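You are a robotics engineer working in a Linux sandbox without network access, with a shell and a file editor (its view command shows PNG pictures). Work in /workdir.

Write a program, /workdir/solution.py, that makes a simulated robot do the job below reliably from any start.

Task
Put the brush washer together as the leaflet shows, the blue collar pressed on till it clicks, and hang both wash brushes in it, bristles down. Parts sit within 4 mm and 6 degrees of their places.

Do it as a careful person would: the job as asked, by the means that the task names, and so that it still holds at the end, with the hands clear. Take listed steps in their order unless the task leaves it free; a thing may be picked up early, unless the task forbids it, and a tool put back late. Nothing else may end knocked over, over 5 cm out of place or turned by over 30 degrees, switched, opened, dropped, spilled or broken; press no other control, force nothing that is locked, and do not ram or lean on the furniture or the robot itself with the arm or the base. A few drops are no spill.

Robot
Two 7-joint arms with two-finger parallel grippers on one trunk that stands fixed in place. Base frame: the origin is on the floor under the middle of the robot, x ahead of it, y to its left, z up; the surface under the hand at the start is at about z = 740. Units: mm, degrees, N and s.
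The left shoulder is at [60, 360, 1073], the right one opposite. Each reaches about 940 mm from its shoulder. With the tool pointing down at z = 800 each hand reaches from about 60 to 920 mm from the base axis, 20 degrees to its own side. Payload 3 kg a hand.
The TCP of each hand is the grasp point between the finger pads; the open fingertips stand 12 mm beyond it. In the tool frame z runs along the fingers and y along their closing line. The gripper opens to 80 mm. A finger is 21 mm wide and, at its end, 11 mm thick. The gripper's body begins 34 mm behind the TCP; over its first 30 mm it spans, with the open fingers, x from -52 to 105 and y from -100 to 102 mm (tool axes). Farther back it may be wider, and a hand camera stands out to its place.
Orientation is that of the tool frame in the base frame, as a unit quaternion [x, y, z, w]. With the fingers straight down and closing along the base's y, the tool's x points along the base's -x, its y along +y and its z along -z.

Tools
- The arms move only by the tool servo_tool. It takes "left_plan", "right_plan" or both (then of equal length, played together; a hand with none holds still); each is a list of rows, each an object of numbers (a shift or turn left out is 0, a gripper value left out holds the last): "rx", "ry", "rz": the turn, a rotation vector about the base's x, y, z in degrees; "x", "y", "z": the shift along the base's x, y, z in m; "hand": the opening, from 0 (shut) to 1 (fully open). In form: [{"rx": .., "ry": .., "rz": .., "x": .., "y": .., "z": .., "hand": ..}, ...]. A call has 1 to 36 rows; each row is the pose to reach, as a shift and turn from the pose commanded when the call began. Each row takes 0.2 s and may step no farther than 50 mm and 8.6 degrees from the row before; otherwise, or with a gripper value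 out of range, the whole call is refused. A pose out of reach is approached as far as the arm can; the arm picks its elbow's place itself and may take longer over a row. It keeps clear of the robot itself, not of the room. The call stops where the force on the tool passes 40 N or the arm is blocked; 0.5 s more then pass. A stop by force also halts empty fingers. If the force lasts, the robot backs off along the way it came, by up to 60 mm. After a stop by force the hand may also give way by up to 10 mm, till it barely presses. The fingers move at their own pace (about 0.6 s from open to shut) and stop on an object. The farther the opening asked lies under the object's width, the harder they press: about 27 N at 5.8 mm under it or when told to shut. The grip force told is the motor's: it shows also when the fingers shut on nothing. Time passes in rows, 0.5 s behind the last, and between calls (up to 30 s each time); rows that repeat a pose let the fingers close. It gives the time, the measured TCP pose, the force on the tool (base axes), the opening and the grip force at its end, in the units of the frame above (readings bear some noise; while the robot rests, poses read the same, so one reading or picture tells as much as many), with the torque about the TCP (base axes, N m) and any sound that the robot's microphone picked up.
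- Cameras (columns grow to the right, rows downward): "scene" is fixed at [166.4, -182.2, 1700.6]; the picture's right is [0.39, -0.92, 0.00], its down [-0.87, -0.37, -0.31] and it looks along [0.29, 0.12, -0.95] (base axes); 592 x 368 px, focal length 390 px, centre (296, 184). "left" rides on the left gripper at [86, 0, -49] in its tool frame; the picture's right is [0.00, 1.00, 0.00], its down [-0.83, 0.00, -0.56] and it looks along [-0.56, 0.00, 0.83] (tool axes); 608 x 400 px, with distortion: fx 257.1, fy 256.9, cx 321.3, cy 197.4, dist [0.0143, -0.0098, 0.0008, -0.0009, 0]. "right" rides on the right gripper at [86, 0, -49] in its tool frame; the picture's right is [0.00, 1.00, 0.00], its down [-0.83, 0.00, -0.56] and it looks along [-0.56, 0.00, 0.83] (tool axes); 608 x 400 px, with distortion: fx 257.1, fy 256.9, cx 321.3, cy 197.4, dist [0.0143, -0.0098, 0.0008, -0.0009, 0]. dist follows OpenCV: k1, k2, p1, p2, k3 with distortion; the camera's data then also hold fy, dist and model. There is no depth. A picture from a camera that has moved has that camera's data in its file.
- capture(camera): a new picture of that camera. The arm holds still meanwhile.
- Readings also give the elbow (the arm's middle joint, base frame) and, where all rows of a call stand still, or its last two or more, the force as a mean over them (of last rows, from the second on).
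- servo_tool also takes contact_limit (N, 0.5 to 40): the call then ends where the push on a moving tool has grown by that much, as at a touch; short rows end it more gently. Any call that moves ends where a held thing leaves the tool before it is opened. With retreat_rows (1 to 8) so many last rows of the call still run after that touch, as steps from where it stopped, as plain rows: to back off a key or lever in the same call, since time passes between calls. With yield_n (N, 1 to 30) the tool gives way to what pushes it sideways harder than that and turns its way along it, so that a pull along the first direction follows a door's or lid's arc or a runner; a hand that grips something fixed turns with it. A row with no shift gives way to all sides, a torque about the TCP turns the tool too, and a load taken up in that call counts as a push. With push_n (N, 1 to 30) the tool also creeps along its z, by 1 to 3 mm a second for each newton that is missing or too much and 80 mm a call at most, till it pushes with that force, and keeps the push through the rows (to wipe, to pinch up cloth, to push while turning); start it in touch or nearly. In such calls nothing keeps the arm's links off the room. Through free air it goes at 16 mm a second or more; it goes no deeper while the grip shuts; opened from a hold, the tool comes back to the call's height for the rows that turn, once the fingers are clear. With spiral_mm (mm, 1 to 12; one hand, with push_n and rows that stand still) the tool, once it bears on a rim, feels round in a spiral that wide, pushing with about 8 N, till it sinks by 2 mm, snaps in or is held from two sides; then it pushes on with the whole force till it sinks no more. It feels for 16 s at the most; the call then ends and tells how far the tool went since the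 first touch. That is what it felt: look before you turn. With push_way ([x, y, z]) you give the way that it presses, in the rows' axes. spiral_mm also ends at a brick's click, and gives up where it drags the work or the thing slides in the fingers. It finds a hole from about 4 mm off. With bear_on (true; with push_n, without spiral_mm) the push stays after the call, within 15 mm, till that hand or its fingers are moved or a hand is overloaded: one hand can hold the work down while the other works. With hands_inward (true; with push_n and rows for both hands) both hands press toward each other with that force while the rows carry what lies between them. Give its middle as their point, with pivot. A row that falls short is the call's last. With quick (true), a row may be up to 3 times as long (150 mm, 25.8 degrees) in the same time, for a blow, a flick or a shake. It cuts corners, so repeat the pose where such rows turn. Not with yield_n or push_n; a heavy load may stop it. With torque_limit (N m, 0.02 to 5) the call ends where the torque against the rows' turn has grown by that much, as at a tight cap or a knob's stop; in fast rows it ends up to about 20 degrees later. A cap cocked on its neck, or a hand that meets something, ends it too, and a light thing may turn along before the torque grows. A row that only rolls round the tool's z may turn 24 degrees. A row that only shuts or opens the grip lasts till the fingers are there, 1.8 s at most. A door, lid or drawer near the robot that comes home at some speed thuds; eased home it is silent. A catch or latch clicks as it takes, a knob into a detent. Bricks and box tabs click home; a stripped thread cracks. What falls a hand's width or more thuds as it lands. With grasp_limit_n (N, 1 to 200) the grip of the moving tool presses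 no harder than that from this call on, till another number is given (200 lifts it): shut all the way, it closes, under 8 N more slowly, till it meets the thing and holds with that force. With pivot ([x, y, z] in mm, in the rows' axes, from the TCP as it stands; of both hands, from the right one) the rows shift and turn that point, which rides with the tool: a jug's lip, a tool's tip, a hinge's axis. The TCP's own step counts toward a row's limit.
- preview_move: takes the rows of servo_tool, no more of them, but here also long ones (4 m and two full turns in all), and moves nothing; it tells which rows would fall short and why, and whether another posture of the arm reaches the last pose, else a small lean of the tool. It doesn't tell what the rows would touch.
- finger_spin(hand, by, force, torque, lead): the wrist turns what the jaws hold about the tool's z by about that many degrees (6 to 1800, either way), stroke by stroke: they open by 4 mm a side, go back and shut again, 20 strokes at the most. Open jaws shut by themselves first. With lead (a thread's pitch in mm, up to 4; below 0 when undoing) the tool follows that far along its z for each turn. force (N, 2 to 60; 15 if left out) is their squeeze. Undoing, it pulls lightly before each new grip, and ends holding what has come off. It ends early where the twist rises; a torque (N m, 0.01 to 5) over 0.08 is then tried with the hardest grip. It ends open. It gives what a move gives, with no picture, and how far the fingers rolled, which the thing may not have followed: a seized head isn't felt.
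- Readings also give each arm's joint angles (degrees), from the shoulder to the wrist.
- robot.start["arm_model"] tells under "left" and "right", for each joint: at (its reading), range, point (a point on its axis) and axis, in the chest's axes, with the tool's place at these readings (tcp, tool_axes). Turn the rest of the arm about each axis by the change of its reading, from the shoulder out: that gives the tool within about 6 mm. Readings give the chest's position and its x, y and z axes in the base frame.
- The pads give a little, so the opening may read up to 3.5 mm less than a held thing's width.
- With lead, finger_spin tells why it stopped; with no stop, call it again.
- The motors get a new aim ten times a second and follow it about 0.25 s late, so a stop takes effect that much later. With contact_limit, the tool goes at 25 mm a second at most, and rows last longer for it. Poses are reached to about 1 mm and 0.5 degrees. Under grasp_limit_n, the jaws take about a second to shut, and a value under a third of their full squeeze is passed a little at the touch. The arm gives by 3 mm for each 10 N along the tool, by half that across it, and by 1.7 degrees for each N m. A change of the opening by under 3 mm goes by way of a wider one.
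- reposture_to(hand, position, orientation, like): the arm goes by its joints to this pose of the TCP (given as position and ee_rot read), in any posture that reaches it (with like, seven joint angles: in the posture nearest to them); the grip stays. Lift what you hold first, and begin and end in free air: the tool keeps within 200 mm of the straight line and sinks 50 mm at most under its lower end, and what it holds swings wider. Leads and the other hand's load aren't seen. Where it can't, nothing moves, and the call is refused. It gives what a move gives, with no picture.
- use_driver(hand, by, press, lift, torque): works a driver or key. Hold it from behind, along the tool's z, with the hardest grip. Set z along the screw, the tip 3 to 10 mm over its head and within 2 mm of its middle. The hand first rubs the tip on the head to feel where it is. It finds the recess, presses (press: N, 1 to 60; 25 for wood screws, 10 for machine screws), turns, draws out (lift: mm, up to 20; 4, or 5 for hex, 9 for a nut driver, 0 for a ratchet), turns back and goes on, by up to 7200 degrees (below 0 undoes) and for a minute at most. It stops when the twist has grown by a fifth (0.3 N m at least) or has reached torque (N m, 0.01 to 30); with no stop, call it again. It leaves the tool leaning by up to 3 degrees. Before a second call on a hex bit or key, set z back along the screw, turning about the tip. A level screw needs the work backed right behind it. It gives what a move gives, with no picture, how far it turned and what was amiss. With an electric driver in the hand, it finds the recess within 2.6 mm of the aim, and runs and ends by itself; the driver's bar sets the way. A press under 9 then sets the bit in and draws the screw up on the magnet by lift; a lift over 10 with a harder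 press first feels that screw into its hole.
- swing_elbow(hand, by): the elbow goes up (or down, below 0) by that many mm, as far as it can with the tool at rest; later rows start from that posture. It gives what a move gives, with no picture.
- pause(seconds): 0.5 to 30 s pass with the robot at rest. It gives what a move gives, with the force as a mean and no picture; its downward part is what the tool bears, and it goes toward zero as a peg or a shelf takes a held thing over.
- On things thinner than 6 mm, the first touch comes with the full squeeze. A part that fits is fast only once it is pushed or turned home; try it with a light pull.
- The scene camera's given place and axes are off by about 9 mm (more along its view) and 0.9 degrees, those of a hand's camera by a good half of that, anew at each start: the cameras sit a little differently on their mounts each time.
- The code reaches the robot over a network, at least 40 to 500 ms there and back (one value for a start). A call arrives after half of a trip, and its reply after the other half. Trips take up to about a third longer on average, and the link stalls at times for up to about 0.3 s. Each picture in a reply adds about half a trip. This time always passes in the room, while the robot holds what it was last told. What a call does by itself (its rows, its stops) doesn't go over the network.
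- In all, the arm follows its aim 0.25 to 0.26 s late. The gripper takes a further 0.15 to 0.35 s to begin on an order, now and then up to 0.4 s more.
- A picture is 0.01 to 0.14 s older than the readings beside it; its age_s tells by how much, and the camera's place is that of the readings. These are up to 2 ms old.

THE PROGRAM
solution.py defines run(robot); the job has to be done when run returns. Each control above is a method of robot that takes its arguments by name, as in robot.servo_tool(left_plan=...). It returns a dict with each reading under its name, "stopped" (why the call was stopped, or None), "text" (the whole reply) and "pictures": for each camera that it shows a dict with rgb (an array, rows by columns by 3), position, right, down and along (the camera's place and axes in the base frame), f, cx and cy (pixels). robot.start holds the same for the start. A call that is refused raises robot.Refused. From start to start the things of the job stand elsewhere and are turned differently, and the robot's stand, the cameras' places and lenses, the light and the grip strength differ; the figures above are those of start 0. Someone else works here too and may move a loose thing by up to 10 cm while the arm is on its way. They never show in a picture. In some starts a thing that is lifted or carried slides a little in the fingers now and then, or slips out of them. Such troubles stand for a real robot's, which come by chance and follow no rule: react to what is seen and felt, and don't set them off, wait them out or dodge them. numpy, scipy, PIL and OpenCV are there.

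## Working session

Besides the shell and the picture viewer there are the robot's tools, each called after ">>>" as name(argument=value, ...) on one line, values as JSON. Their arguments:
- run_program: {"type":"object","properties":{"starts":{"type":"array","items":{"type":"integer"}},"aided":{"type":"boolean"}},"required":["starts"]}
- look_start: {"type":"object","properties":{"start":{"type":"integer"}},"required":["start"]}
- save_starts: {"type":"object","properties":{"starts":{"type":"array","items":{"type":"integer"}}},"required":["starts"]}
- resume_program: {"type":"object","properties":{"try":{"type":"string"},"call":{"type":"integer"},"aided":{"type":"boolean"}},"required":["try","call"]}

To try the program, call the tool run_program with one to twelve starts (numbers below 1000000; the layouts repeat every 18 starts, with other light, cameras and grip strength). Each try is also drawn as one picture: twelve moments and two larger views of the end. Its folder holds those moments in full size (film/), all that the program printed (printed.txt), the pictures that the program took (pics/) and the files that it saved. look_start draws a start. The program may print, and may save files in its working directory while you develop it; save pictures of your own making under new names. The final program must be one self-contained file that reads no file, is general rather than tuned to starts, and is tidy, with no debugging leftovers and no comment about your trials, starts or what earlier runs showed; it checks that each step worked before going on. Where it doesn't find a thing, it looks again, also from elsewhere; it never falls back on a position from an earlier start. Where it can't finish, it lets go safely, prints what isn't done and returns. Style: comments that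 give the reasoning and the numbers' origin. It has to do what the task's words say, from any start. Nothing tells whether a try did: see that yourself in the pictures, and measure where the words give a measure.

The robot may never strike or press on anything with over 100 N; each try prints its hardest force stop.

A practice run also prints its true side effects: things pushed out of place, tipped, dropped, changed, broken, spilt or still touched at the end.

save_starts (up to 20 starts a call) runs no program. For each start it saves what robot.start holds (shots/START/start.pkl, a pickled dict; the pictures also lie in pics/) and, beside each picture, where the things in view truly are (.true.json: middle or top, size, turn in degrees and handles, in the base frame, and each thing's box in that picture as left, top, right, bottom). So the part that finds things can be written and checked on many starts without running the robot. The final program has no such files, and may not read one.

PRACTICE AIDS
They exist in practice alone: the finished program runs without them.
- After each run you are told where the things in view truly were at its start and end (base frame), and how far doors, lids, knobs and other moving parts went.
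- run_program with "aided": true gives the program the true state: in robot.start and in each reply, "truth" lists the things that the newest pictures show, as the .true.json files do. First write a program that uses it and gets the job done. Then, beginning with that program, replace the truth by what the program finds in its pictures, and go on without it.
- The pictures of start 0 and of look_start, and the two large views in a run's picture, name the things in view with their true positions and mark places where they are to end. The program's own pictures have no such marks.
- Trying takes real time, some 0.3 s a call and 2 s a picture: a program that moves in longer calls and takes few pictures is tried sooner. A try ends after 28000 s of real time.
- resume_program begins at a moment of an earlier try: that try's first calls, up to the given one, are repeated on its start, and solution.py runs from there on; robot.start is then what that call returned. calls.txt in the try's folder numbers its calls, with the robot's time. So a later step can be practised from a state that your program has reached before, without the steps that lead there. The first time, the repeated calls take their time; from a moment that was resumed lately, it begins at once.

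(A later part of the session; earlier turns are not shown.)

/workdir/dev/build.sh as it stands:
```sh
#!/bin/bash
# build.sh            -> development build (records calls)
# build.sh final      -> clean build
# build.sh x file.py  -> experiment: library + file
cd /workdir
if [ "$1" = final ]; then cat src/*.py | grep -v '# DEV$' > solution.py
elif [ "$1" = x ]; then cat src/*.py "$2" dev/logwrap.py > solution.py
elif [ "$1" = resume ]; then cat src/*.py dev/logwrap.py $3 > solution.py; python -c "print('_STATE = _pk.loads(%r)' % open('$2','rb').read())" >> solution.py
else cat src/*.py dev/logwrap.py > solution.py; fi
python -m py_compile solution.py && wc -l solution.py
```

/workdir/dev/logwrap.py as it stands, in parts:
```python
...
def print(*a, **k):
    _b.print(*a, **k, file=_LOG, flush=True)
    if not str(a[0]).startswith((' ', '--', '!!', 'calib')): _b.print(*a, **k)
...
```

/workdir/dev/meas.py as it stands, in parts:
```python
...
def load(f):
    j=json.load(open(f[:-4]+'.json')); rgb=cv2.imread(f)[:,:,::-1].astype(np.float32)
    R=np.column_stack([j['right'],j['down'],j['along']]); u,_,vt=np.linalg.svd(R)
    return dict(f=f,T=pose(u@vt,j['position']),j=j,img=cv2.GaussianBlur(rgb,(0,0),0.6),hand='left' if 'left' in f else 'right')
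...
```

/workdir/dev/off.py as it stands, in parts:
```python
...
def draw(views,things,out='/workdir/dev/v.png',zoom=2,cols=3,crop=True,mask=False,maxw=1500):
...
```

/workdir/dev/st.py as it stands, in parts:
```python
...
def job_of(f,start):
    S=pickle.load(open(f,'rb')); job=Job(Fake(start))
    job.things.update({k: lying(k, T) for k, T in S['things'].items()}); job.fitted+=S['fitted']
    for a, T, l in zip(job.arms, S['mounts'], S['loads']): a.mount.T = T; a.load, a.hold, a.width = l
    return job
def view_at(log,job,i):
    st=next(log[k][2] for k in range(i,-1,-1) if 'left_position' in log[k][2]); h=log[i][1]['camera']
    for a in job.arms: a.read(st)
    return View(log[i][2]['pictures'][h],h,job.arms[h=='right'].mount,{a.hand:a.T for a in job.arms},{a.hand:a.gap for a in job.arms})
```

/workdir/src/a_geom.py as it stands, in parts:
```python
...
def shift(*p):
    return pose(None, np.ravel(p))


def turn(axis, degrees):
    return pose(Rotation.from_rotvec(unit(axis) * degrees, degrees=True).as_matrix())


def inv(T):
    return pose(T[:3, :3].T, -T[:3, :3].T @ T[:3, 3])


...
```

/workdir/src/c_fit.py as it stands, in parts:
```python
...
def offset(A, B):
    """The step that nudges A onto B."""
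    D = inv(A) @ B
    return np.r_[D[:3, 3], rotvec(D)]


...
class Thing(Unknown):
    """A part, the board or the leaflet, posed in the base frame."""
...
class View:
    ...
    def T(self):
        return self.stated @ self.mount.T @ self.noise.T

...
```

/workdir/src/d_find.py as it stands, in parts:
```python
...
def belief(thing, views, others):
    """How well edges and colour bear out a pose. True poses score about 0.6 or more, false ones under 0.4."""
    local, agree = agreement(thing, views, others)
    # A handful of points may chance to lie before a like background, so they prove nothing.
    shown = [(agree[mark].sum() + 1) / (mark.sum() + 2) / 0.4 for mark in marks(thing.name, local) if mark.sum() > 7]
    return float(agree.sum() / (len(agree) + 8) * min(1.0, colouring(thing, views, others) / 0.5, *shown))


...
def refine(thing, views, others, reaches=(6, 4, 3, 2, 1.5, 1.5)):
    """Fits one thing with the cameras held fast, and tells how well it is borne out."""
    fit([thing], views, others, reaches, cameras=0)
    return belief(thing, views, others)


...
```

```bash
cd /workdir && for s in 54 55 56 58 59; do echo "=== $s"; grep -nE "^[a-z]|DROP" runs/031_start$s/log.txt | cut -c1-150 | head -24; done; cat dev/lg.py dev/pic.py dev/st.py
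```

```text
=== 54
4:calibrated 0.65 [array([-1.68,  1.47, -5.43,  0.35,  0.38, -0.1 ]), array([ 3.49, -0.66,  0.51,  0.12, -0.09,  0.22])] [490.57 -87.01 751.28] [485.6
33:collar: the collar has slipped out of the fingers
43:collar: the collar is not where it was
54:collar: the collar has slipped out of the fingers
65:collar: the collar is not to be made out in the fingers
91:post: the post has slipped out of the fingers
122:hanger: the hanger has slipped out of the fingers
133:hanger: the fingers did not close on the hanger as they should
143:hanger: the fingers did not close on the hanger as they should
153:hanger: the fingers did not close on the hanger as they should
162:hanger: the fingers did not close on the hanger as they should
171:hanger: the fingers did not close on the hanger as they should
180:hanger: the fingers did not close on the hanger as they should
189:hanger: the fingers did not close on the hanger as they should
192:calls 334 pictures 125 real 1794 cpu 317
=== 55
4:calibrated 0.67 [array([ 1.13,  9.3 , -5.36, -0.43, -0.15, -0.01]), array([-4.17, -3.54, -4.88,  0.52,  0.1 , -0.14])] [658.95 112.51 750.74] [655.0
32:collar: the collar has slipped out of the fingers
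45:collar: the collar is not to be made out in the fingers
49:collar: the collar is not to be made out in the fingers
53:collar: the collar is not to be made out in the fingers
57:collar: the collar is not to be made out in the fingers
61:collar: the collar is not to be made out in the fingers
65:collar: the collar is not to be made out in the fingers
69:collar: the collar is not to be made out in the fingers
72:calls 116 pictures 44 real 776 cpu 114
=== 56
3:calibrated 0.66 [array([-2.74,  1.87, -6.92, -0.06, -0.49, -0.12]), array([-0.65, -1.51,  0.28,  0.43,  0.15,  0.06])] [424.33  -7.51 750.22] [549.5
32:collar: the collar has slipped out of the fingers
64:post: the post has slipped out of the fingers
78:post: the post is not to be made out in the fingers
83:post: the post is not to be made out in the fingers
87:post: the post is not to be made out in the fingers
91:post: the post is not to be made out in the fingers
95:post: the post is not to be made out in the fingers
99:post: the post is not to be made out in the fingers
103:post: the post is not to be made out in the fingers
106:calls 178 pictures 65 real 1111 cpu 172
=== 58
3:calibrated 0.63 [array([-0.42,  1.66, -3.03, -0.16, -0.19, -0.03]), array([ 1.08,  0.35, -0.31, -0.22, -0.41, -0.32])] [462.85  89.92 750.46] [596.0
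32:collar: the collar has slipped out of the fingers
46:collar: the collar is not where it was
62:collar: the collar is not where it was
79:collar: the collar is not where it was
91:collar: the collar is not where it was
108:collar: the collar is not where it was
121:collar: the collar is not where it was
140:collar: the collar is not where it was
143:calls 359 pictures 147 real 3135 cpu 1067
=== 59
3:calibrated 0.71 [array([-4.29, -3.14,  2.88, -0.23,  0.16, -0.06]), array([-4.36,  1.61, -5.25,  0.33, -0.43, -0.2 ])] [516.75 101.9  751.17] [591.9
32:collar: the collar has slipped out of the fingers
68:post: the post has slipped out of the fingers
98:hanger: the hanger has slipped out of the fingers
106:hanger: the left arm has no clear way
114:hanger: the left arm has no clear way
122:hanger: the left arm has no clear way
129:hanger: the left arm has no clear way
137:hanger: the left arm has no clear way
144:hanger: the left arm has no clear way
152:hanger: the left arm has no clear way
155:calls 271 pictures 112 real 2078 cpu 502
from off import *
log=load(sys.argv[1]); a,b=int(sys.argv[2]),int(sys.argv[3])
for i,(n,kw,d) in list(enumerate(log))[a:b+1]:
    h=kw.get('hand') or kw.get('camera') or ('left' if 'left_plan' in kw else 'right')
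    print(i,n,h,{k:(len(v) if k.endswith('plan') else v) for k,v in kw.items() if k not in('position','orientation','like','hand','camera')},d.get('clock'),d.get(h+'_position'),'F',d.get(h+'_force'),'tq',d.get(h+'_torque'),'gap',d.get(h+'_finger_gap'),(d.get('stopped') or '')[:150],{k[:40]:str(v)[:100] for k,v in d.items() if k not in ('text','pictures','clock','stopped','taken','truth') and not k.startswith(('left_','right_','chest','stopped')) and 'allow' not in k} or '')
# pic.py run scale cols call[:x,y,w,h] ...  -> dev/v.png
from off import *
log=load(sys.argv[1]); s=float(sys.argv[2]); cols=int(sys.argv[3]); ims=[]
for a in sys.argv[4:]:
    i,*c=a.split(':'); d=log[int(i)][2]; im=list(d['pictures'].values())[0]['rgb'][::-1,::-1,::-1]
    if c: x,y,w,h=map(int,c[0].split(',')); im=im[y:y+h,x:x+w]
    im=cv2.resize(im,None,fx=s,fy=s,interpolation=cv2.INTER_CUBIC if s>1 else cv2.INTER_AREA); cv2.putText(im,i,(4,16),0,0.55,(0,0,255),2); ims.append(im)
H=max(i.shape[0] for i in ims); W=max(i.shape[1] for i in ims)
ims=[cv2.copyMakeBorder(i,0,H-i.shape[0],0,W-i.shape[1],0) for i in ims]
while len(ims)%cols: ims.append(np.zeros_like(ims[0]))
cv2.imwrite('/workdir/dev/v.png',np.vstack([np.hstack(ims[i:i+cols]) for i in range(0,len(ims),cols)]))
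from off import *
from fake import Fake
def job_of(f,start):
    S=pickle.load(open(f,'rb')); job=Job(Fake(start))
    job.things.update({k: lying(k, T) for k, T in S['things'].items()}); job.fitted+=S['fitted']
    for a, T, l in zip(job.arms, S['mounts'], S['loads']): a.mount.T = T; a.load, a.hold, a.width = l
    return job
def view_at(log,job,i):
    st=next(log[k][2] for k in range(i,-1,-1) if 'left_position' in log[k][2]); h=log[i][1]['camera']
    for a in job.arms: a.read(st)
    return View(log[i][2]['pictures'][h],h,job.arms[h=='right'].mount,{a.hand:a.T for a in job.arms},{a.hand:a.gap for a in job.arms})
```

```bash
cd /workdir && dev/build.sh final && sed -n 30,52p runs/031_start55/log.txt | cut -c1-260; echo; sed -n 62,84p runs/031_start56/log.txt | cut -c1-260
```

```text
1946 solution.py
      letting go of collar at [674.47 134.64 895.65] from the end 45.686062831210144
      lost: None 0.0 [658.2 115.1 890.4] {}
collar: the collar has slipped out of the fingers
!! setback at call 56 [('left', None, 0.0, array([658.2, 115.1, 890.4])), ('right', None, 80.3, array([ 289.8, -558.8, 1088.7]))] {'collar'}
-- call 57 clock 161.5 cpu 65 ['sieve']
   in place collar 0.00
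   on washer collar 0.05 [ 2.82  2.9   7.27 -3.36  2.17  0.05]
   spot collar 0.71 (array([803.51, 139.14, 765.37]), array([-0.17,  0.01, -0.99]))
   seated collar [  21.15 -145.5   -65.71] tilt 170.3
   plan collar left cost 17.3 grip at [ 0.   46.15 -9.6 ] along [-0.6  0.   0.8] x [0.8 0.  0.6]
   there collar 0.70 moved 2.6 [ 1.18 -0.96 -1.35  0.66  0.35 -0.08]
   there collar 0.69 moved 0.4 [ 0.3  -0.05  0.17 -0.03 -0.13  0.03]
   gap 2.1 miss [ 0.32  0.45  0.44 -0.17  0.24  0.07] [ 0.16  0.04 -0.01]
      follow left [-22.  21.  36. 119.  76.  59.  48.] [  8.  18.   3. 118.  84.  69.  46.] (0.9945176805807895, 0.5589954960400021) False
   taker gap 28.79435522776651 28.79435522777362 [  4.8  18.4   6.5 118.5  83.3  67.9  46. ] [ 15.7  21.2  -2.  107.4  84.1  68.1 -45. ]
collar: the collar is not to be made out in the fingers
!! setback at call 80 [('left', 'collar', 2.1, array([ 614.9,   89.4, 1000.4])), ('right', None, 80.3, array([ 659.9,  -49.1, 1049.1]))] set()
-- call 80 clock 232.1 cpu 100 ['sieve']
   taker gap 28.794355227766495 28.794355227773586 [  4.8  18.2   6.6 118.7  83.7  67.5  46. ] [ 15.4  22.4  -1.6 105.7  83.5  68.6 -44.6]
collar: the collar is not to be made out in the fingers
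!! setback at call 85 [('left', 'collar', 2.1, array([ 615.1,   89. , 1000.8])), ('right', None, 80.3, array([ 664.6,  -45.8, 1048.1]))] set()
-- call 85 clock 244.2 cpu 102 ['sieve']
   taker gap 28.79435522776643 28.794355227773607 [  4.8  18.5   6.6 118.4  83.2  67.9  46.2] [ 15.8  21.8  -1.8 106.7  83.6  67.8 -44.7]

      letting go of post at [488.22 -37.86 922.91] from the end 8.164837073716772
      lost: None 0.0 [481.6 -39.2 923.9] {}
post: the post has slipped out of the fingers
!! setback at call 110 [('left', None, 70.8, array([ 318.9,  439.9, 1091.1])), ('right', None, 0.0, array([481.6, -39.2, 923.9]))] {'post'}
-- call 111 clock 271.8 cpu 95 ['sieve', 'collar']
      follow right [ 51. -19. -25. 156.  24.  33. -84.] [ 19. -17.   7. 154.  39.  38. -95.] (0.6095205247215749, 0.3918214597979798) False
   in place post 0.03
   on washer post 0.12 [-0.7   5.81 34.46  6.13 10.18  0.01]
      follow right [ 12.   5.  37. 128.  -5.  49. 103.] [ 39.   4.  10. 128.  -2.  49. 100.] (1.2588432206570461, 0.26423042342641845) False
   spot post 0.81 (array([567.09, -58.09, 754.89]), array([ 0.25,  0.97, -0.  ]))
   seated post [ 88.33  27.09 -74.33] tilt 90.0
   plan post right cost 7.5 grip at [-12.5   0.   86. ] along [ 0.84  0.   -0.54] x [-0.54  0.   -0.84]
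   there post 0.54 moved 2.1 [ 0.36  1.58  1.39  0.1  -0.19 -0.  ]
   there post 0.66 moved 0.5 [ 0.39 -0.29 -0.14  0.04 -0.22  0.  ]
   gap 8.7 miss [-0.05  1.05  0.04 -0.13  0.52  0.04] [-0.22 -0.02  0.18]
   watcher [  1.77 277.22 109.76] jaw [-0.5  -0.86  0.  ] [  41.     1.5  -18.8  145.2   61.8   36.4 -119.9]
post: the post is not to be made out in the fingers
!! setback at call 139 [('left', None, 79.6, array([479. , 141. , 914.8])), ('right', 'post', 8.7, array([488.2, -43.5, 924.6]))] set()
-- call 139 clock 392.3 cpu 129 ['sieve', 'collar']
      follow left [  42.    1.  -20.  146.   61.   36. -120.] [  17.    1.    5.  146.   61.   36. -119.] (2.3794768443177845, 0.10523838507457713) False
   watcher [  0.12 278.53 112.89] jaw [-0.49 -0.87  0.  ] [  42.1    0.7  -19.9  145.7   61.1   36.3 -119.5]
post: the post is not to be made out in the fingers
!! setback at call 145 [('left', None, 79.6, array([476.7, 142.3, 917.8])), ('right', 'post', 8.7, array([487.8, -44.4, 924.1]))] set()
```

```bash
cd /workdir && sed -n 120,146p runs/031_start54/log.txt | cut -c1-260; echo; sed -n 30,68p runs/031_start54/log.txt | cut -c1-220; cat dev/off.py
```

```text
      letting go of hanger at [479.87 -83.89 941.53] from the end 63.23490461920991
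      lost: None 0.1 [446.7 -68.5 955. ] {}
hanger: the hanger has slipped out of the fingers
!! setback at call 223 [('left', None, 0.3, array([ 319.8,  439.5, 1090.3])), ('right', None, 0.1, array([446.7, -68.5, 955. ]))] {'hanger'}
-- call 224 clock 485.2 cpu 231 ['sieve', 'collar', 'post']
   in place hanger 0.00
   on washer hanger 0.00 [-0.19 -0.43  1.7   2.97 -5.17 -0.69]
   spot hanger 0.67 (array([ 549.71, -229.92,  766.27]), array([-0.1 ,  0.15,  0.98]))
   seated hanger [-128.9   110.97 -113.46] tilt 10.2
   plan hanger right cost 1.8 grip at [ 0.  0. 25.] along [ 0.  0. -1.] x [ 1. -0.  0.]
   there hanger 0.65 moved 1.5 [ 0.09  0.63 -0.4  -1.52  0.04  0.09]
   there hanger 0.64 moved 1.1 [-0.85 -0.04 -0.11  1.51  0.28 -0.13]
   gap 0.1 miss [ 1.09 -0.49 -0.81 -1.69  0.17 -0.15] [-0.06 -0.09  0.03]
hanger: the fingers did not close on the hanger as they should
!! setback at call 244 [('left', None, 0.3, array([ 319.8,  439.5, 1090.3])), ('right', None, 0.1, array([ 569.1, -260.8,  792.4]))] {'hanger'}
-- call 245 clock 485.2 cpu 257 ['sieve', 'collar', 'post']
      follow right [ 32. -15. -25. 148.  -8.  45. -37.] [  6. -14.   0. 148.   1.  45. -44.] (0.4064287264261577, 0.1618119789297542) False
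   spot hanger 0.69 (array([ 549.7 , -229.53,  765.16]), array([-0.1 ,  0.15,  0.98]))
   seated hanger [-128.75  110.61 -114.57] tilt 10.5
   plan hanger right cost 3.1 grip at [ 0.  0. 25.] along [ 0.  0. -1.] x [-1.  0.  0.]
   there hanger 0.69 moved 1.8 [-0.37  0.21 -0.39  0.03  1.35  0.05]
   there hanger 0.63 moved 0.3 [-0.1   0.1   0.22 -0.11 -0.09 -0.01]
   gap 0.0 miss [ 0.48 -0.72  0.26  0.03 -0.16 -0.11] [-0.23  0.04 -0.3 ]
hanger: the fingers did not close on the hanger as they should
!! setback at call 258 [('left', None, 0.3, array([ 319.8,  439.5, 1090.3])), ('right', None, 0.0, array([ 567.4, -260.4,  790.6]))] {'hanger'}
-- call 259 clock 485.2 cpu 266 ['sieve', 'collar', 'post']
   spot hanger 0.69 (array([ 549.69, -229.53,  765.25]), array([-0.1 ,  0.15,  0.98]))

   gap 57.0 miss [-0.22  1.02 -0.47 -0.11  0.12 -0.03] [-0.12  0.06  0.14]
      letting go of collar at [501.33 -62.46 898.01] from the end 46.3248957929534
      lost: None 0.0 [490.1 -87.3 892.8] {}
collar: the collar has slipped out of the fingers
!! setback at call 57 [('left', None, 0.0, array([490.1, -87.3, 892.8])), ('right', None, 24.9, array([ 287.3, -558.7, 1090.3]))] {'collar'}
-- call 58 clock 155.9 cpu 61 ['sieve']
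      follow right [  38.   29.    9.   89.  -16.   83. -206.] [  18.   34.   36.   88.  -29.   87. -198.] (2.740195980648716, 0.39833041407613606) False
   in place collar 0.00
   on washer collar 0.03 [-2.81  0.22  9.7  -2.07  1.93  0.32]
   spot collar 0.73 (array([545.28,  39.72, 761.39]), array([ 0.  ,  0.02, -1.  ]))
   seated collar [  -2.97 -137.8   -70.21] tilt 178.8
   plan collar left cost 17.3 grip at [  0.   -46.15  -9.6 ] along [-0.6  0.   0.8] x [0.8 0.  0.6]
   there collar 0.52 moved 5.5 [-3.12  0.4  -1.67 -0.5  -2.85 -0.01]
collar: the collar is not where it was
!! setback at call 79 [('left', None, 19.1, array([520.5,  86.8, 824.8])), ('right', None, 80.2, array([ 288.6, -560.8, 1088.9]))] {'collar'}
-- call 79 clock 241.0 cpu 99 ['sieve']
      follow left [ 52.  -5. -22. 138.  -2.  45. -18.] [ 23.  -4.   7. 138.   1.  46. -20.] (1.5915994788677614, 0.32578615608937167) False
   spot collar 0.78 (array([544.08,  38.92, 763.03]), array([ 0.  ,  0.01, -1.  ]))
   seated collar [  -2.15 -136.61  -68.57] tilt 179.2
   plan collar right cost 18.1 grip at [  0.   -46.15  -9.6 ] along [-0.6  0.   0.8] x [0.8 0.  0.6]
   there collar 0.72 moved 1.6 [-0.24 -0.43 -0.78 -0.43  0.82 -0.  ]
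   there collar 0.73 moved 0.6 [ 0.17  0.39 -0.38  0.05 -0.12  0.07]
   gap 2.4 miss [ 0.32 -0.98  1.34 -0.18  0.23  0.13] [-0.02 -0.28  0.02]
      lost: stopped in row 9 (right hand): the held thing left the tool; the commanded pose is now the measured one 0.1 [556.8  32.5 889.9] {'stopped in row 9 (right hand)': 'the held thing left the tool; the commanded p
collar: the collar has slipped out of the fingers
!! setback at call 94 [('left', None, 80.2, array([ 319.8,  439.5, 1088.5])), ('right', None, 0.1, array([556.8,  32.5, 889.9]))] {'collar'}
-- call 95 clock 279.9 cpu 124 ['sieve']
   spot collar 0.77 (array([559.73,  38.9 , 763.21]), array([-0.  ,  0.01, -1.  ]))
   seated collar [ -16.67 -142.45  -68.38] tilt 179.2
   plan collar right cost 18.2 grip at [  0.   -46.15  -9.6 ] along [-0.6  0.   0.8] x [0.8 0.  0.6]
   there collar 0.69 moved 1.8 [-0.19 -0.56 -0.86 -0.29  0.91 -0.  ]
   there collar 0.73 moved 0.5 [-0.02  0.36 -0.17 -0.11 -0.05  0.01]
   gap 2.1 miss [ 0.58  0.24  0.18  0.28 -0.    0.19] [-0.02  0.09  0.03]
   taker gap 28.753279327452745 28.79435522778791 [ 12.9  -4.7   6.8 148.4  94.9  64.1  38.2] [ 37.9  -4.7 -20.4 141.1  88.5  63.1 -34.2]
   offered 0.720569392554529 [-1.32  0.45 -0.7  -0.93  5.14  0.01]
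collar: the collar is not to be made out in the fingers
!! setback at call 119 [('left', None, 80.2, array([ 490.3,  -32.5, 1013.3])), ('right', 'collar', 2.1, array([ 444. ,  -66.3, 1003. ]))] set()
-- call 120 clock 378.6 cpu 150 ['sieve']
   taker gap 28.75327932745266 28.794355227787825 [ 12.7  -4.1   6.6 148.1  94.6  64.6  38.3] [ 37.9  -3.9 -20.3 140.   87.8  63.6 -32.6]
import pickle,sys,time,glob,json
for f in sorted(glob.glob('/workdir/src/*.py')): exec(compile(open(f).read(),f,'exec'))
np.set_printoptions(suppress=True,linewidth=170,precision=2)
def draw(views,things,out='/workdir/dev/v.png',zoom=2,cols=3,crop=True,mask=False,maxw=1500):
    ims=[]
    for v in views:
        im=v.rgb[:,:,::-1].copy()
        if mask: im[v.open==0]//=2
        im=cv2.resize(im,None,fx=zoom,fy=zoom,interpolation=cv2.INTER_CUBIC); al=[]
        for t in things:
            _,p,n=v.outline(t,things); al.append(p)
            for u in p: cv2.circle(im,tuple(int(round(a)) for a in (u+0.5)*zoom-0.5),1 if zoom>1.5 else 0,(0,255,0) if t.name!='green' else (255,0,255),-1)
        al=np.vstack(al) if al else []
        if crop and len(al):
            lo=np.maximum(al.min(0)*zoom-25,0).astype(int); hi=(al.max(0)*zoom+25).astype(int); im=im[lo[1]:hi[1],lo[0]:hi[0]]
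        ims.append(im[::-1,::-1])
    H=max(i.shape[0] for i in ims); W=max(i.shape[1] for i in ims)
    ims=[cv2.copyMakeBorder(i,0,H-i.shape[0],0,W-i.shape[1],0) for i in ims]
    while len(ims)%cols: ims.append(np.zeros_like(ims[0]))
    im=np.vstack([np.hstack(ims[i:i+cols]) for i in range(0,len(ims),cols)]); s=min(1,maxw/max(im.shape))
    cv2.imwrite(out,cv2.resize(im,None,fx=s,fy=s,interpolation=cv2.INTER_AREA))
def load(folder):
    log=pickle.load(open(folder+'/calls.pkl','rb'))
    for n,kw,d in log:
        for p in (d.get('pictures') or {}).values(): p['rgb']=cv2.imdecode(p['rgb'],1)
    return log
def views_of(log):
    M={h:Unknown(np.eye(4),(5,5,5,.7,.7,.7)) for h in('left','right')}; V=[]; truth={}
    for n,kw,d in log:
        for t in d.get('truth') or []: truth.setdefault(t['name'],t)
        if 'left_position' in d: st=d
        if n=='capture':
            h=kw['camera']; V.append(View(d['pictures'][h],h,M[h],{k:pose(Rotation.from_quat(st[k+'_ee_rot']).as_matrix(),st[k+'_position']) for k in M},{k:st[k+'_finger_gap'] for k in M}))
    return V,M,truth
NAMES=dict(pot='washer pot',sieve='scrub sieve',post='square post',hanger='brush hanger',green='green wash brush',yellow='yellow wash brush',collar='splash collar',board='brush washer board',leaflet='brush washer leaflet')
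def tell(t,truth,sc=0):
    k=truth.get(NAMES[t.name]) if t else None
    if t is None: print('   none'); return
    m=t.middle
    print('  %-8s score %.2f at %s yaw %.0f tilt %.1f'%(t.name,sc,m.round(1),bearing(t.T[:3,0]),angle(t.T[:3,2],Z)), '' if not k else '| off %s truth yaw %s tilt %s'%((m-k['centre']).round(1),k['yaw'],k.get('tilt')))
_extra=lambda a:''
```

```bash
cd /workdir/dev && python lg.py ../runs/031_start54 224 244 | cut -c1-110 | grep capture; python lg.py ../runs/031_start55 70 80 | cut -c1-110 | grep capture;  python lg.py ../runs/031_start56 125 139 | cut -c1-110 | grep capture; python lg.py ../runs/031_start54 108 119 | cut -c1-110 | grep capture
```

```text
226 capture right {} None None F None tq None gap None  
229 capture right {} None None F None tq None gap None  
231 capture right {} None None F None tq None gap None  
233 capture right {} None None F None tq None gap None  
235 capture right {} None None F None tq None gap None  
237 capture right {} None None F None tq None gap None  
239 capture right {} None None F None tq None gap None  
241 capture right {} None None F None tq None gap None  
243 capture right {} None None F None tq None gap None  
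71 capture left {} None None F None tq None gap None  
73 capture left {} None None F None tq None gap None  
79 capture right {} None None F None tq None gap None  
80 capture left {} None None F None tq None gap None  
126 capture right {} None None F None tq None gap None  
128 capture right {} None None F None tq None gap None  
130 capture right {} None None F None tq None gap None  
132 capture right {} None None F None tq None gap None  
138 capture right {} None None F None tq None gap None  
139 capture left {} None None F None tq None gap None  
114 capture left {} None None F None tq None gap None  
115 capture right {} None None F None tq None gap None  
116 capture left {} None None F None tq None gap None  
118 capture left {} None None F None tq None gap None  
119 capture right {} None None F None tq None gap None  
```

```bash
cd /workdir/dev && python pic.py ../runs/031_start54 0.8 3 235 237 241 243 114 115 116 118 119
```

```text
(no output)
```

View /workdir/dev/v.png

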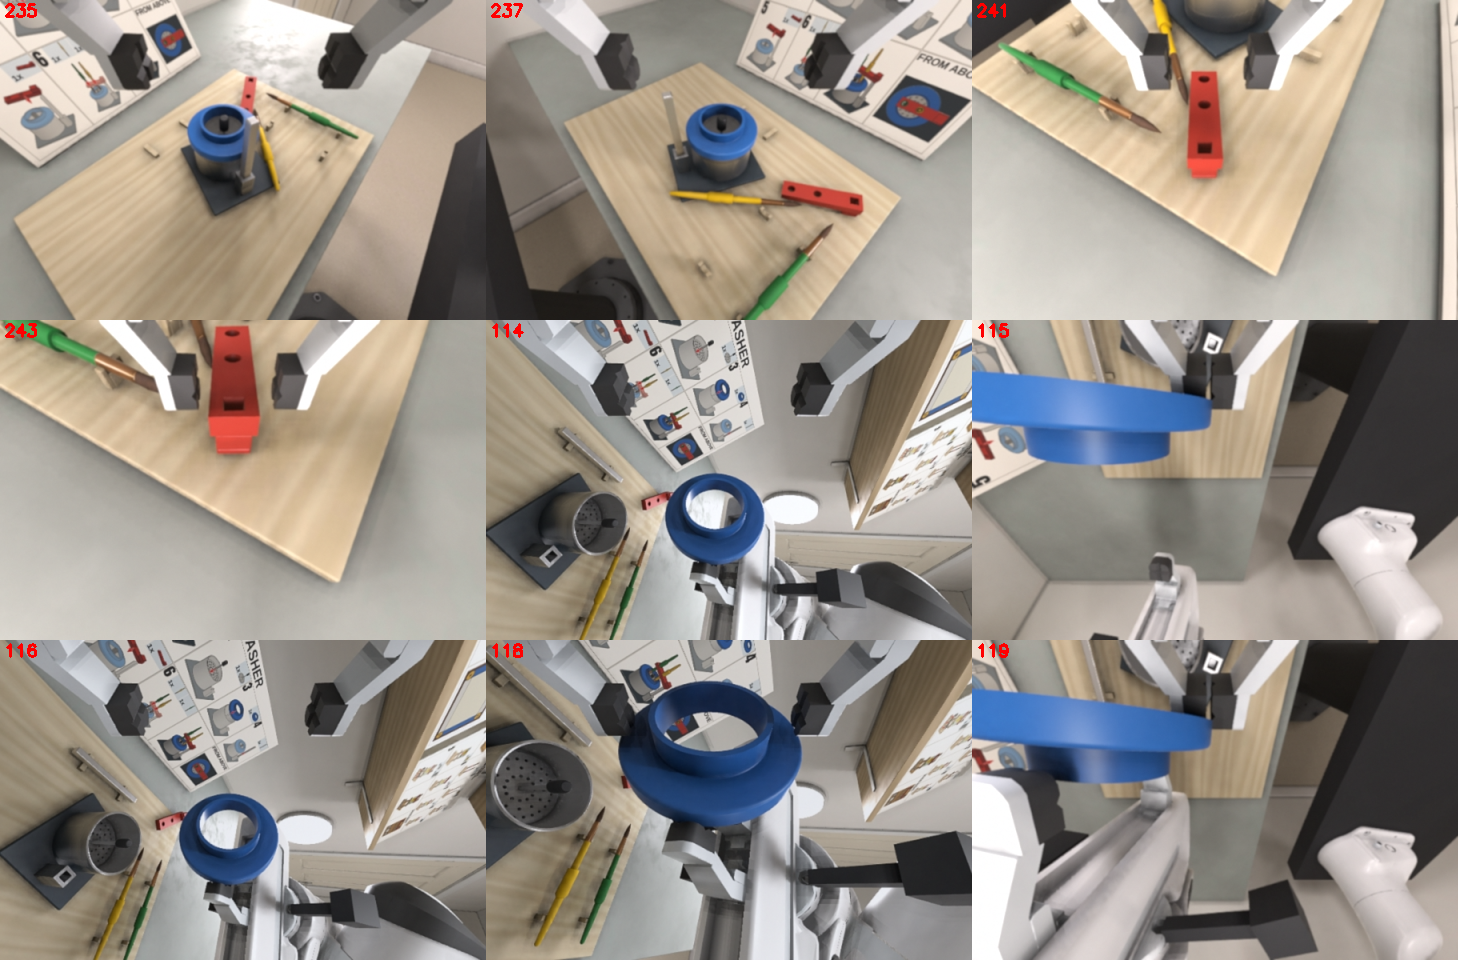

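```bash
cd /workdir/dev && python pic.py ../runs/031_start55 0.8 3 73 79 80 && cp v.png v1.png && python pic.py ../runs/031_start56 0.8 3 132 138 139 && python - <<'E'
import cv2,numpy as np
a,b=cv2.imread('v1.png'),cv2.imread('v.png'); cv2.imwrite('v.png',np.vstack([a,b]))
E
cat t29.py t30.py
```

```text
# replay see_held: run state calls(pairs: own,watcher)...
from st import *
run,st=sys.argv[1],int(sys.argv[2]); n=int(run.split('start')[1])%18
log=load('../runs/'+run); job=job_of(f'../runs/{run}/state_{st}.pkl',n); arm=next(a for a in job.arms if a.load); c=list(map(int,sys.argv[3:])); S=[]
for a,b in zip(c[::2],c[1::2]):
    V=[view_at(log,job,a),view_at(log,job,b)]; arm.look=lambda:V[0]; arm.other.look=lambda:V[1]
    job.see_held(arm); print('    hold',arm.hold[:3,3],arm.hold[:3,2])
    draw(V,[job.things[arm.load]],zoom=3,cols=2,out='w.png'); im=cv2.imread('w.png'); S.append(cv2.resize(im,None,fx=700/im.shape[0],fy=700/im.shape[0]))
cv2.imwrite('v.png',np.hstack(S))
# replay see_held with the scores of all trials
from st import *
import st as _s
run,st=sys.argv[1],int(sys.argv[2]); n=int(run.split('start')[1])%18
log=load('../runs/'+run); job=job_of(f'../runs/{run}/state_{st}.pkl',n); arm=next(a for a in job.arms if a.load); c=list(map(int,sys.argv[3:])); S=[]
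G=Job.see_held.__globals__; _ref=G['refine']
def ref(thing,views,others,*a):
    s=_ref(thing,views,others,*a); loc,ag=agreement(thing,views,others); m=marks(thing.name,loc)
    print('     trial %.2f'%s, offset(thing.guess,thing.T), 'support %.2f'%(ag.sum()/(len(ag)+8)), [(int(k.sum()),round(float(ag[k].sum()),1)) for k in m]); return s
G['refine']=ref
for a,b in zip(c[::2],c[1::2]):
    V=[view_at(log,job,a),view_at(log,job,b)]; arm.look=lambda:V[0]; arm.other.look=lambda:V[1]
    T0=arm.T@arm.hold
    job.see_held(arm)
draw(V,[Thing(arm.load,T0)],zoom=4,cols=2,out='w.png'); a=cv2.imread('w.png'); draw(V,[job.things[arm.load]],zoom=4,cols=2,out='w.png'); b=cv2.imread('w.png')
cv2.imwrite('v.png',np.hstack([cv2.resize(i,None,fx=600/i.shape[0],fy=600/i.shape[0]) for i in (a,b)]))
```

View /workdir/dev/v.png

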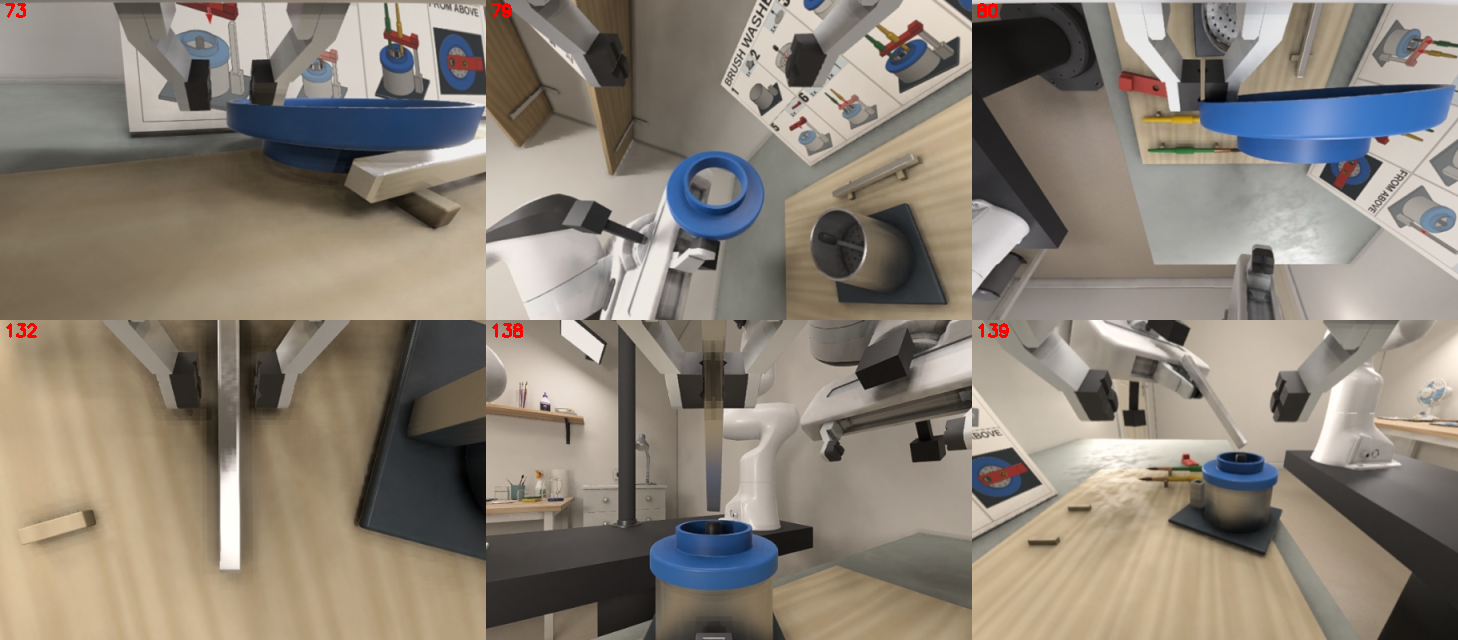

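```bash
cd /workdir/dev && cat ../src/c_fit.py; ls ../runs/031_start55 ../runs/031_start54 ../runs/031_start56 | grep state | tr '\n' ' '
```

```text
# ------------------------------------------------- fitting shapes to pictures

def nudged(T, step):
    """T shifted by step[:3] and turned by step[3:] about its own axes."""
    R = Rotation.from_matrix(T[:3, :3]) * Rotation.from_rotvec(step[3:], degrees=True)      # sheds rounding errors
    return pose(R.as_matrix(), apply(T, step[:3]))


def offset(A, B):
    """The step that nudges A onto B."""
    D = inv(A) @ B
    return np.r_[D[:3, 3], rotvec(D)]


class Unknown:
    """A pose to be fitted, with what is known of it beforehand: a guess and its spread."""

    def __init__(self, T, spread, axes=None):
        self.T = T
        self.expect(spread, axes)

    def expect(self, spread, axes=None):
        """Takes the present pose as the guess. The spread is along and round its own axes, or those given."""
        A = np.eye(4) if axes is None else inv(axes) @ self.T
        R, p = A[:3, :3], A[:3, 3]
        carry = np.block([[R, np.radians(np.cross(p, R.T).T)], [0 * R, R]]) / np.array(spread, float)[:, None]
        self.guess, self.weight = self.T, carry.T @ carry


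class Thing(Unknown):
    """A part, the board or the leaflet, posed in the base frame."""

    def __init__(self, name, T, spread=(20, 20, 20, 15, 15, 15), axes=None):
        self.name, self.solids = name, SHAPES[name]
        super().__init__(T, spread, axes)

    def expect(self, spread, axes=None):
        super().expect(spread, axes)
        if self.name == 'post':     # its faces mirror their surroundings, so pictures mislead about its roll
            self.weight[5, 5] += 1 / 0.2 ** 2

    @property
    def middle(self):
        return apply(self.T, MIDDLE[self.name])

    def edges(self, eye):
        """Points and tangents, in its own frame, of the edges that face the eye."""
        eye = apply(inv(self.T), eye)
        local, tangent, facing = (np.concatenate(a) for a in zip(*(solid.edges(eye) for solid in self.solids)))
        return local[facing], tangent[facing]


def hidden(P, eye, things):
    """Which points lie behind one of the things."""
    far, rays = np.linalg.norm(P - eye, axis=1), unit(P - eye)
    behind = np.zeros(len(P), bool)
    for thing in things:
        back = inv(thing.T)
        source, own = apply(back, eye), rays @ back[:3, :3].T
        near = np.flatnonzero(BOUNDS[thing.name].first_hit(source, own) < far)
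        for solid in thing.solids if len(near) else ():
            behind[near] |= solid.first_hit(source, own[near]) < far[near] - 2.5
    return behind


class View:
    """A hand camera's picture. Its true place is the stated one, corrected by the fitted error of the
    camera's mount and by this picture's own share of noise in the arm's readings."""

    def __init__(self, picture, hand, mount, tools, gaps):
        self.hand, self.mount, self.tools, self.gaps = hand, mount, tools, gaps
        self.stated = frame(picture['along'], picture['right'], picture['position'])
        self.noise = Unknown(np.eye(4), (0.4, 0.4, 0.4, 0.1, 0.1, 0.1))
        self.f = np.array([picture['f'], picture.get('fy', picture['f'])], float)
        self.centre = np.array([picture['cx'], picture['cy']], float)
        self.lens = np.array(picture.get('dist', np.zeros(5)), float)
        self.rgb = np.asarray(picture['rgb'], np.uint8)
        self.smooth = cv2.GaussianBlur(self.rgb.astype(np.float32), (0, 0), 0.7)
        self.size = np.array(self.rgb.shape[1::-1])
        self.open = np.ones(self.rgb.shape[:2], np.uint8)
        self.mask_hands()

    @property
    def T(self):
        return self.stated @ self.mount.T @ self.noise.T

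    def project(self, P):
        """The pixels of points, and the points in the camera's frame."""
        C = apply(inv(self.T), P)
        x, y = (C[:, :2] / np.maximum(C[:, 2:], 1e-3)).T
        k1, k2, p1, p2, k3 = self.lens
        r2 = np.minimum(x * x + y * y, 2.5)     # the lens formula folds back far outside the picture
        gain = 1 + r2 * (k1 + r2 * (k2 + r2 * k3))
        x, y = x * gain + 2 * p1 * x * y + p2 * (r2 + 2 * x * x), y * gain + p1 * (r2 + 2 * y * y) + 2 * p2 * x * y
        return np.column_stack([x, y]) * self.f + self.centre, C

    def mask_hands(self):
        """Marks where the hands hide the scene."""
        for hand, tool in self.tools.items():
            balls = hand_balls(self.gaps[hand])
            if hand == self.hand:
                balls = balls[balls[:, 0] < 30]
            pixels, C = self.project(apply(tool, balls[:, :3]))
            for (u, v), point, radius in zip(pixels, C, balls[:, 3]):
                if point[2] > radius + 15 and max(abs(u), abs(v)) < 2000:
                    reach = (radius + 1.5) * self.f[0] * norm(point) / point[2] ** 2 + 1
                    cv2.circle(self.open, (round(u), round(v)), round(reach), 0, -1)

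    def shows(self, pixels, C, margin=5):
        inside = (C[:, 2] > 25) & (pixels > margin).all(1) & (pixels < self.size - margin).all(1)
        u, v = np.clip(pixels, 0, self.size - 1).astype(int).T
        return inside & (self.open[v, u] > 0)

    def outline(self, thing, others):
        """The thing's edges in sight: points in its own frame, their pixels and the normals there."""
        T, eye = thing.T, self.T[:3, 3]
        local, tangent = thing.edges(eye)
        pixels, C = self.project(apply(T, local))
        keep = np.flatnonzero(self.shows(pixels, C))
        keep = keep[~hidden(apply(T, local[keep]), eye, [thing] + [o for o in others if o.name != thing.name])]
        along = unit(self.project(apply(T, local[keep] + 0.1 * tangent[keep]))[0] - pixels[keep])
        return local[keep], pixels[keep], along[:, ::-1] * (-1, 1)

    def sample(self, pixels, image=None):
        pixels = pixels.astype(np.float32)
        return cv2.remap(self.smooth if image is None else image, pixels[..., 0], pixels[..., 1], cv2.INTER_CUBIC,
                         borderMode=cv2.BORDER_REPLICATE)

    def find_edges(self, pixels, normals, reach):
        """For each pixel the best edge within reach across it: how far off it lies, and how sure it is (0 to 1)."""
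        s = np.arange(-np.ceil(reach) - 1, np.ceil(reach) + 1.1, 0.5)
        line = pixels[:, None] + s[:, None] * normals[:, None]
        aside = normals[:, None, ::-1] * (-1, 1)
        left, right = self.sample(line - aside), self.sample(line + aside)
        profile = (left + right + 2 * self.sample(line)) / 4
        slope = np.linalg.norm(profile[:, 2:] - profile[:, :-2], axis=2)
        crossing = np.linalg.norm(left - right, axis=2)[:, 2:-2] / 2       # an edge that runs another way
        s, before, at, after = s[2:-2], slope[:, :-2], slope[:, 1:-1], slope[:, 2:]
        peak = (at >= before) & (at > after) & (crossing < 0.6 * at + 1)
        best = (peak * np.sqrt(at) * np.exp(-0.5 * (s / reach) ** 2)).argmax(1)
        before, at, after, peak = (a[np.arange(len(best)), best] for a in (before, at, after, peak))
        # Grain and the wood's figure give slopes of up to about 4 grey levels a pixel.
        return (s[best] + 0.25 * (before - after) / np.minimum(before - 2 * at + after, -1e-3) * peak,
                peak * np.clip((at - 3) / 10, 0, 1))


def fit(things, views, others=(), reaches=(6, 4, 3, 2, 1.5), cameras=1):
    """Moves the things' poses till their edges lie on the pictures' edges; `others` only hide things.
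    The search narrows through `reaches`, in pixels. With `cameras` 1 each picture's noise is fitted too,
    with 2 also the cameras' mounts."""
    unknowns = list(things) + [view.noise for view in views] * (cameras > 0)
    unknowns += list(dict.fromkeys(view.mount for view in views)) * (cameras > 1)
    column = {unknown: slice(6 * i, 6 * i + 6) for i, unknown in enumerate(unknowns)}
    for reach in reaches:
        blocks, gaps, sure = [], [], []
        for view in views:
            for thing in things:
                local, pixels, normals = view.outline(thing, list(things) + list(others))
                if len(local) == 0:
                    continue
                gap, strength = view.find_edges(pixels, normals, reach)
                T = inv(view.T) @ thing.T
                C = apply(T, local)
                # How each gap changes as its point moves in the camera's frame.
                pull = np.column_stack([normals, -(normals * C[:, :2]).sum(1) / C[:, 2]]) * view.f[0] / C[:, 2:]
                J = np.zeros((len(local), 6 * len(unknowns)))
                own = pull @ T[:3, :3]
                J[:, column[thing]] = np.hstack([own, np.radians(np.cross(local, own))])
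                for camera in (view.noise, view.mount)[:cameras]:
                    J[:, column[camera]] = -np.hstack([pull, np.radians(np.cross(C, pull))])
                blocks.append(J), gaps.append(gap), sure.append(strength)
        if not blocks:
            return
        J, gaps, sure = np.vstack(blocks), np.concatenate(gaps), np.concatenate(sure)
        prior = block_diag(*(unknown.weight for unknown in unknowns))
        drift = np.concatenate([offset(unknown.guess, unknown.T) for unknown in unknowns])
        step = np.zeros(len(drift))
        for width in reach * np.array([1, 0.6, 0.4, 0.3]):
            # Neighbouring points share their errors, so each counts as if good to 1 pixel only.
            weight = sure / (1 + ((gaps - J @ step) / width) ** 2) ** 2
            step = np.linalg.solve((J.T * weight) @ J + prior, (J.T * weight) @ gaps - prior @ drift)
        for unknown in unknowns:
            unknown.T = nudged(unknown.T, step[column[unknown]])


def agreement(thing, views, others=()):
    """The thing's edge points in sight, in its own frame, and how well the pictures bear out each (0 to 1)."""
    points, agree = [np.empty((0, 3))], [[]]
    for view in views:
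        local, pixels, normals = view.outline(thing, others)
        if len(pixels):
            gap, strength = view.find_edges(pixels, normals, 2)
            points.append(local), agree.append(np.minimum(1, 2 * strength) * np.exp(-0.5 * (gap / 0.8) ** 2))
    return np.vstack(points), np.concatenate(agree)


def support(thing, views, others=()):
    """The share of the thing's edges in sight that the pictures bear out; a mere handful counts for less."""
    agree = agreement(thing, views, others)[1]
    return float(agree.sum() / (len(agree) + 8))
state_0.pkl state_120.pkl state_141.pkl state_155.pkl state_167.pkl state_194.pkl state_214.pkl state_224.pkl state_24.pkl state_245.pkl state_259.pkl state_274.pkl state_289.pkl state_303.pkl state_318.pkl state_35.pkl state_47.pkl state_58.pkl state_79.pkl state_95.pkl state_0.pkl state_100.pkl state_105.pkl state_24.pkl state_35.pkl state_47.pkl state_57.pkl state_80.pkl state_85.pkl state_90.pkl state_95.pkl state_0.pkl state_100.pkl state_111.pkl state_139.pkl state_145.pkl state_150.pkl state_155.pkl state_160.pkl state_165.pkl state_23.pkl state_35.pkl state_47.pkl state_57.pkl state_81.pkl 
```

```bash
cd /workdir/dev && cat > t36.py <<'E'
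# replay the hand-over's looks: run state taker-call giver-call ...
from st import *
run,st=sys.argv[1],int(sys.argv[2]); n=int(run.split('start')[1])%18
log=load('../runs/'+run); job=job_of(f'../runs/{run}/state_{st}.pkl',n); giver=next(a for a in job.arms if a.load); c=list(map(int,sys.argv[3:])); S=[]
for a,b in zip(c[::2],c[1::2]):
    V=[view_at(log,job,a),view_at(log,job,b)]
    T0=giver.T@giver.hold
    for vs in (V,V[:1],V[1:]):
        col=Thing('collar',T0,(5,)*6); s=refine(col,vs,[])
        print(len(vs),'%.2f'%s,offset(giver.T,col.T@inv(giver.hold)),[round(belief(col,[v],[]),2) for v in V])
    best=[]
    for sw in range(-45,46,9):
        col=Thing('collar',giver.T@shift(0,0,9)@turn(Y,sw)@shift(0,0,-9)@giver.hold,(5,)*6); s=refine(col,V,[],(10,8,6,4,3,2,1.5)); best.append((s,sw,col))
    print([(round(s,2),sw) for s,sw,_ in best]); col=max(best,key=lambda r:r[0])[2]; print(offset(giver.T,col.T@inv(giver.hold)),[round(belief(col,[v],[]),2) for v in V])
    draw(V,[col],zoom=2,cols=2,out='w.png'); im=cv2.imread('w.png'); S.append(cv2.resize(im,None,fx=1200/im.shape[1],fy=1200/im.shape[1]))
cv2.imwrite('v.png',np.vstack(S))
E
export OMP_NUM_THREADS=1; python t36.py 031_start55 80 79 80; cp v.png v1.png; python t36.py 031_start54 120 114 115 118 119
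```

```text
2 0.35 [-2.62  0.96  0.11 -0.18  0.57  0.22] [0.51, 0.16]
1 0.89 [-2.24  1.11  0.9   3.6  -0.59 -2.71] [0.89, 0.6]
1 0.28 [-1.38  0.06  0.22  1.11  1.55 -0.83] [0.26, 0.28]
[(0.15, -45), (0.2, -36), (0.32, -27), (0.38, -18), (0.32, -9), (0.82, 0), (0.51, 9), (0.27, 18), (0.31, 27), (0.19, 36), (0.19, 45)]
[-2.36  1.21  0.92  3.44 -0.39 -2.59] [0.89, 0.69]
2 0.77 [-2.16 -0.31  0.22 -3.26 -0.59  2.35] [0.85, 0.51]
1 0.87 [-1.77 -0.5   0.61 -3.63 -0.77  2.72] [0.87, 0.18]
1 0.17 [-0.42  2.35 -0.81  2.16  2.61 -1.71] [0.29, 0.17]
[(0.13, -45), (0.14, -36), (0.15, -27), (0.29, -18), (0.35, -9), (0.8, 0), (0.46, 9), (0.29, 18), (0.26, 27), (0.24, 36), (0.24, 45)]
[-2.01 -0.4   0.35 -3.46 -0.37  2.83] [0.87, 0.58]
2 0.41 [-0.06 -1.59  1.6  -3.53 -1.49  2.63] [0.54, 0.01]
1 0.53 [-0.11 -1.55  1.58 -3.5  -1.47  2.61] [0.53, 0.0]
1 0.35 [-0.52  1.41 -0.86 -1.04  1.26  0.76] [0.16, 0.35]
[(0.12, -45), (0.15, -36), (0.18, -27), (0.21, -18), (0.24, -9), (0.8, 0), (0.33, 9), (0.23, 18), (0.21, 27), (0.21, 36), (0.19, 45)]
[-2.59 -0.05  0.98 -3.65  0.07  2.98] [0.79, 0.69]
```

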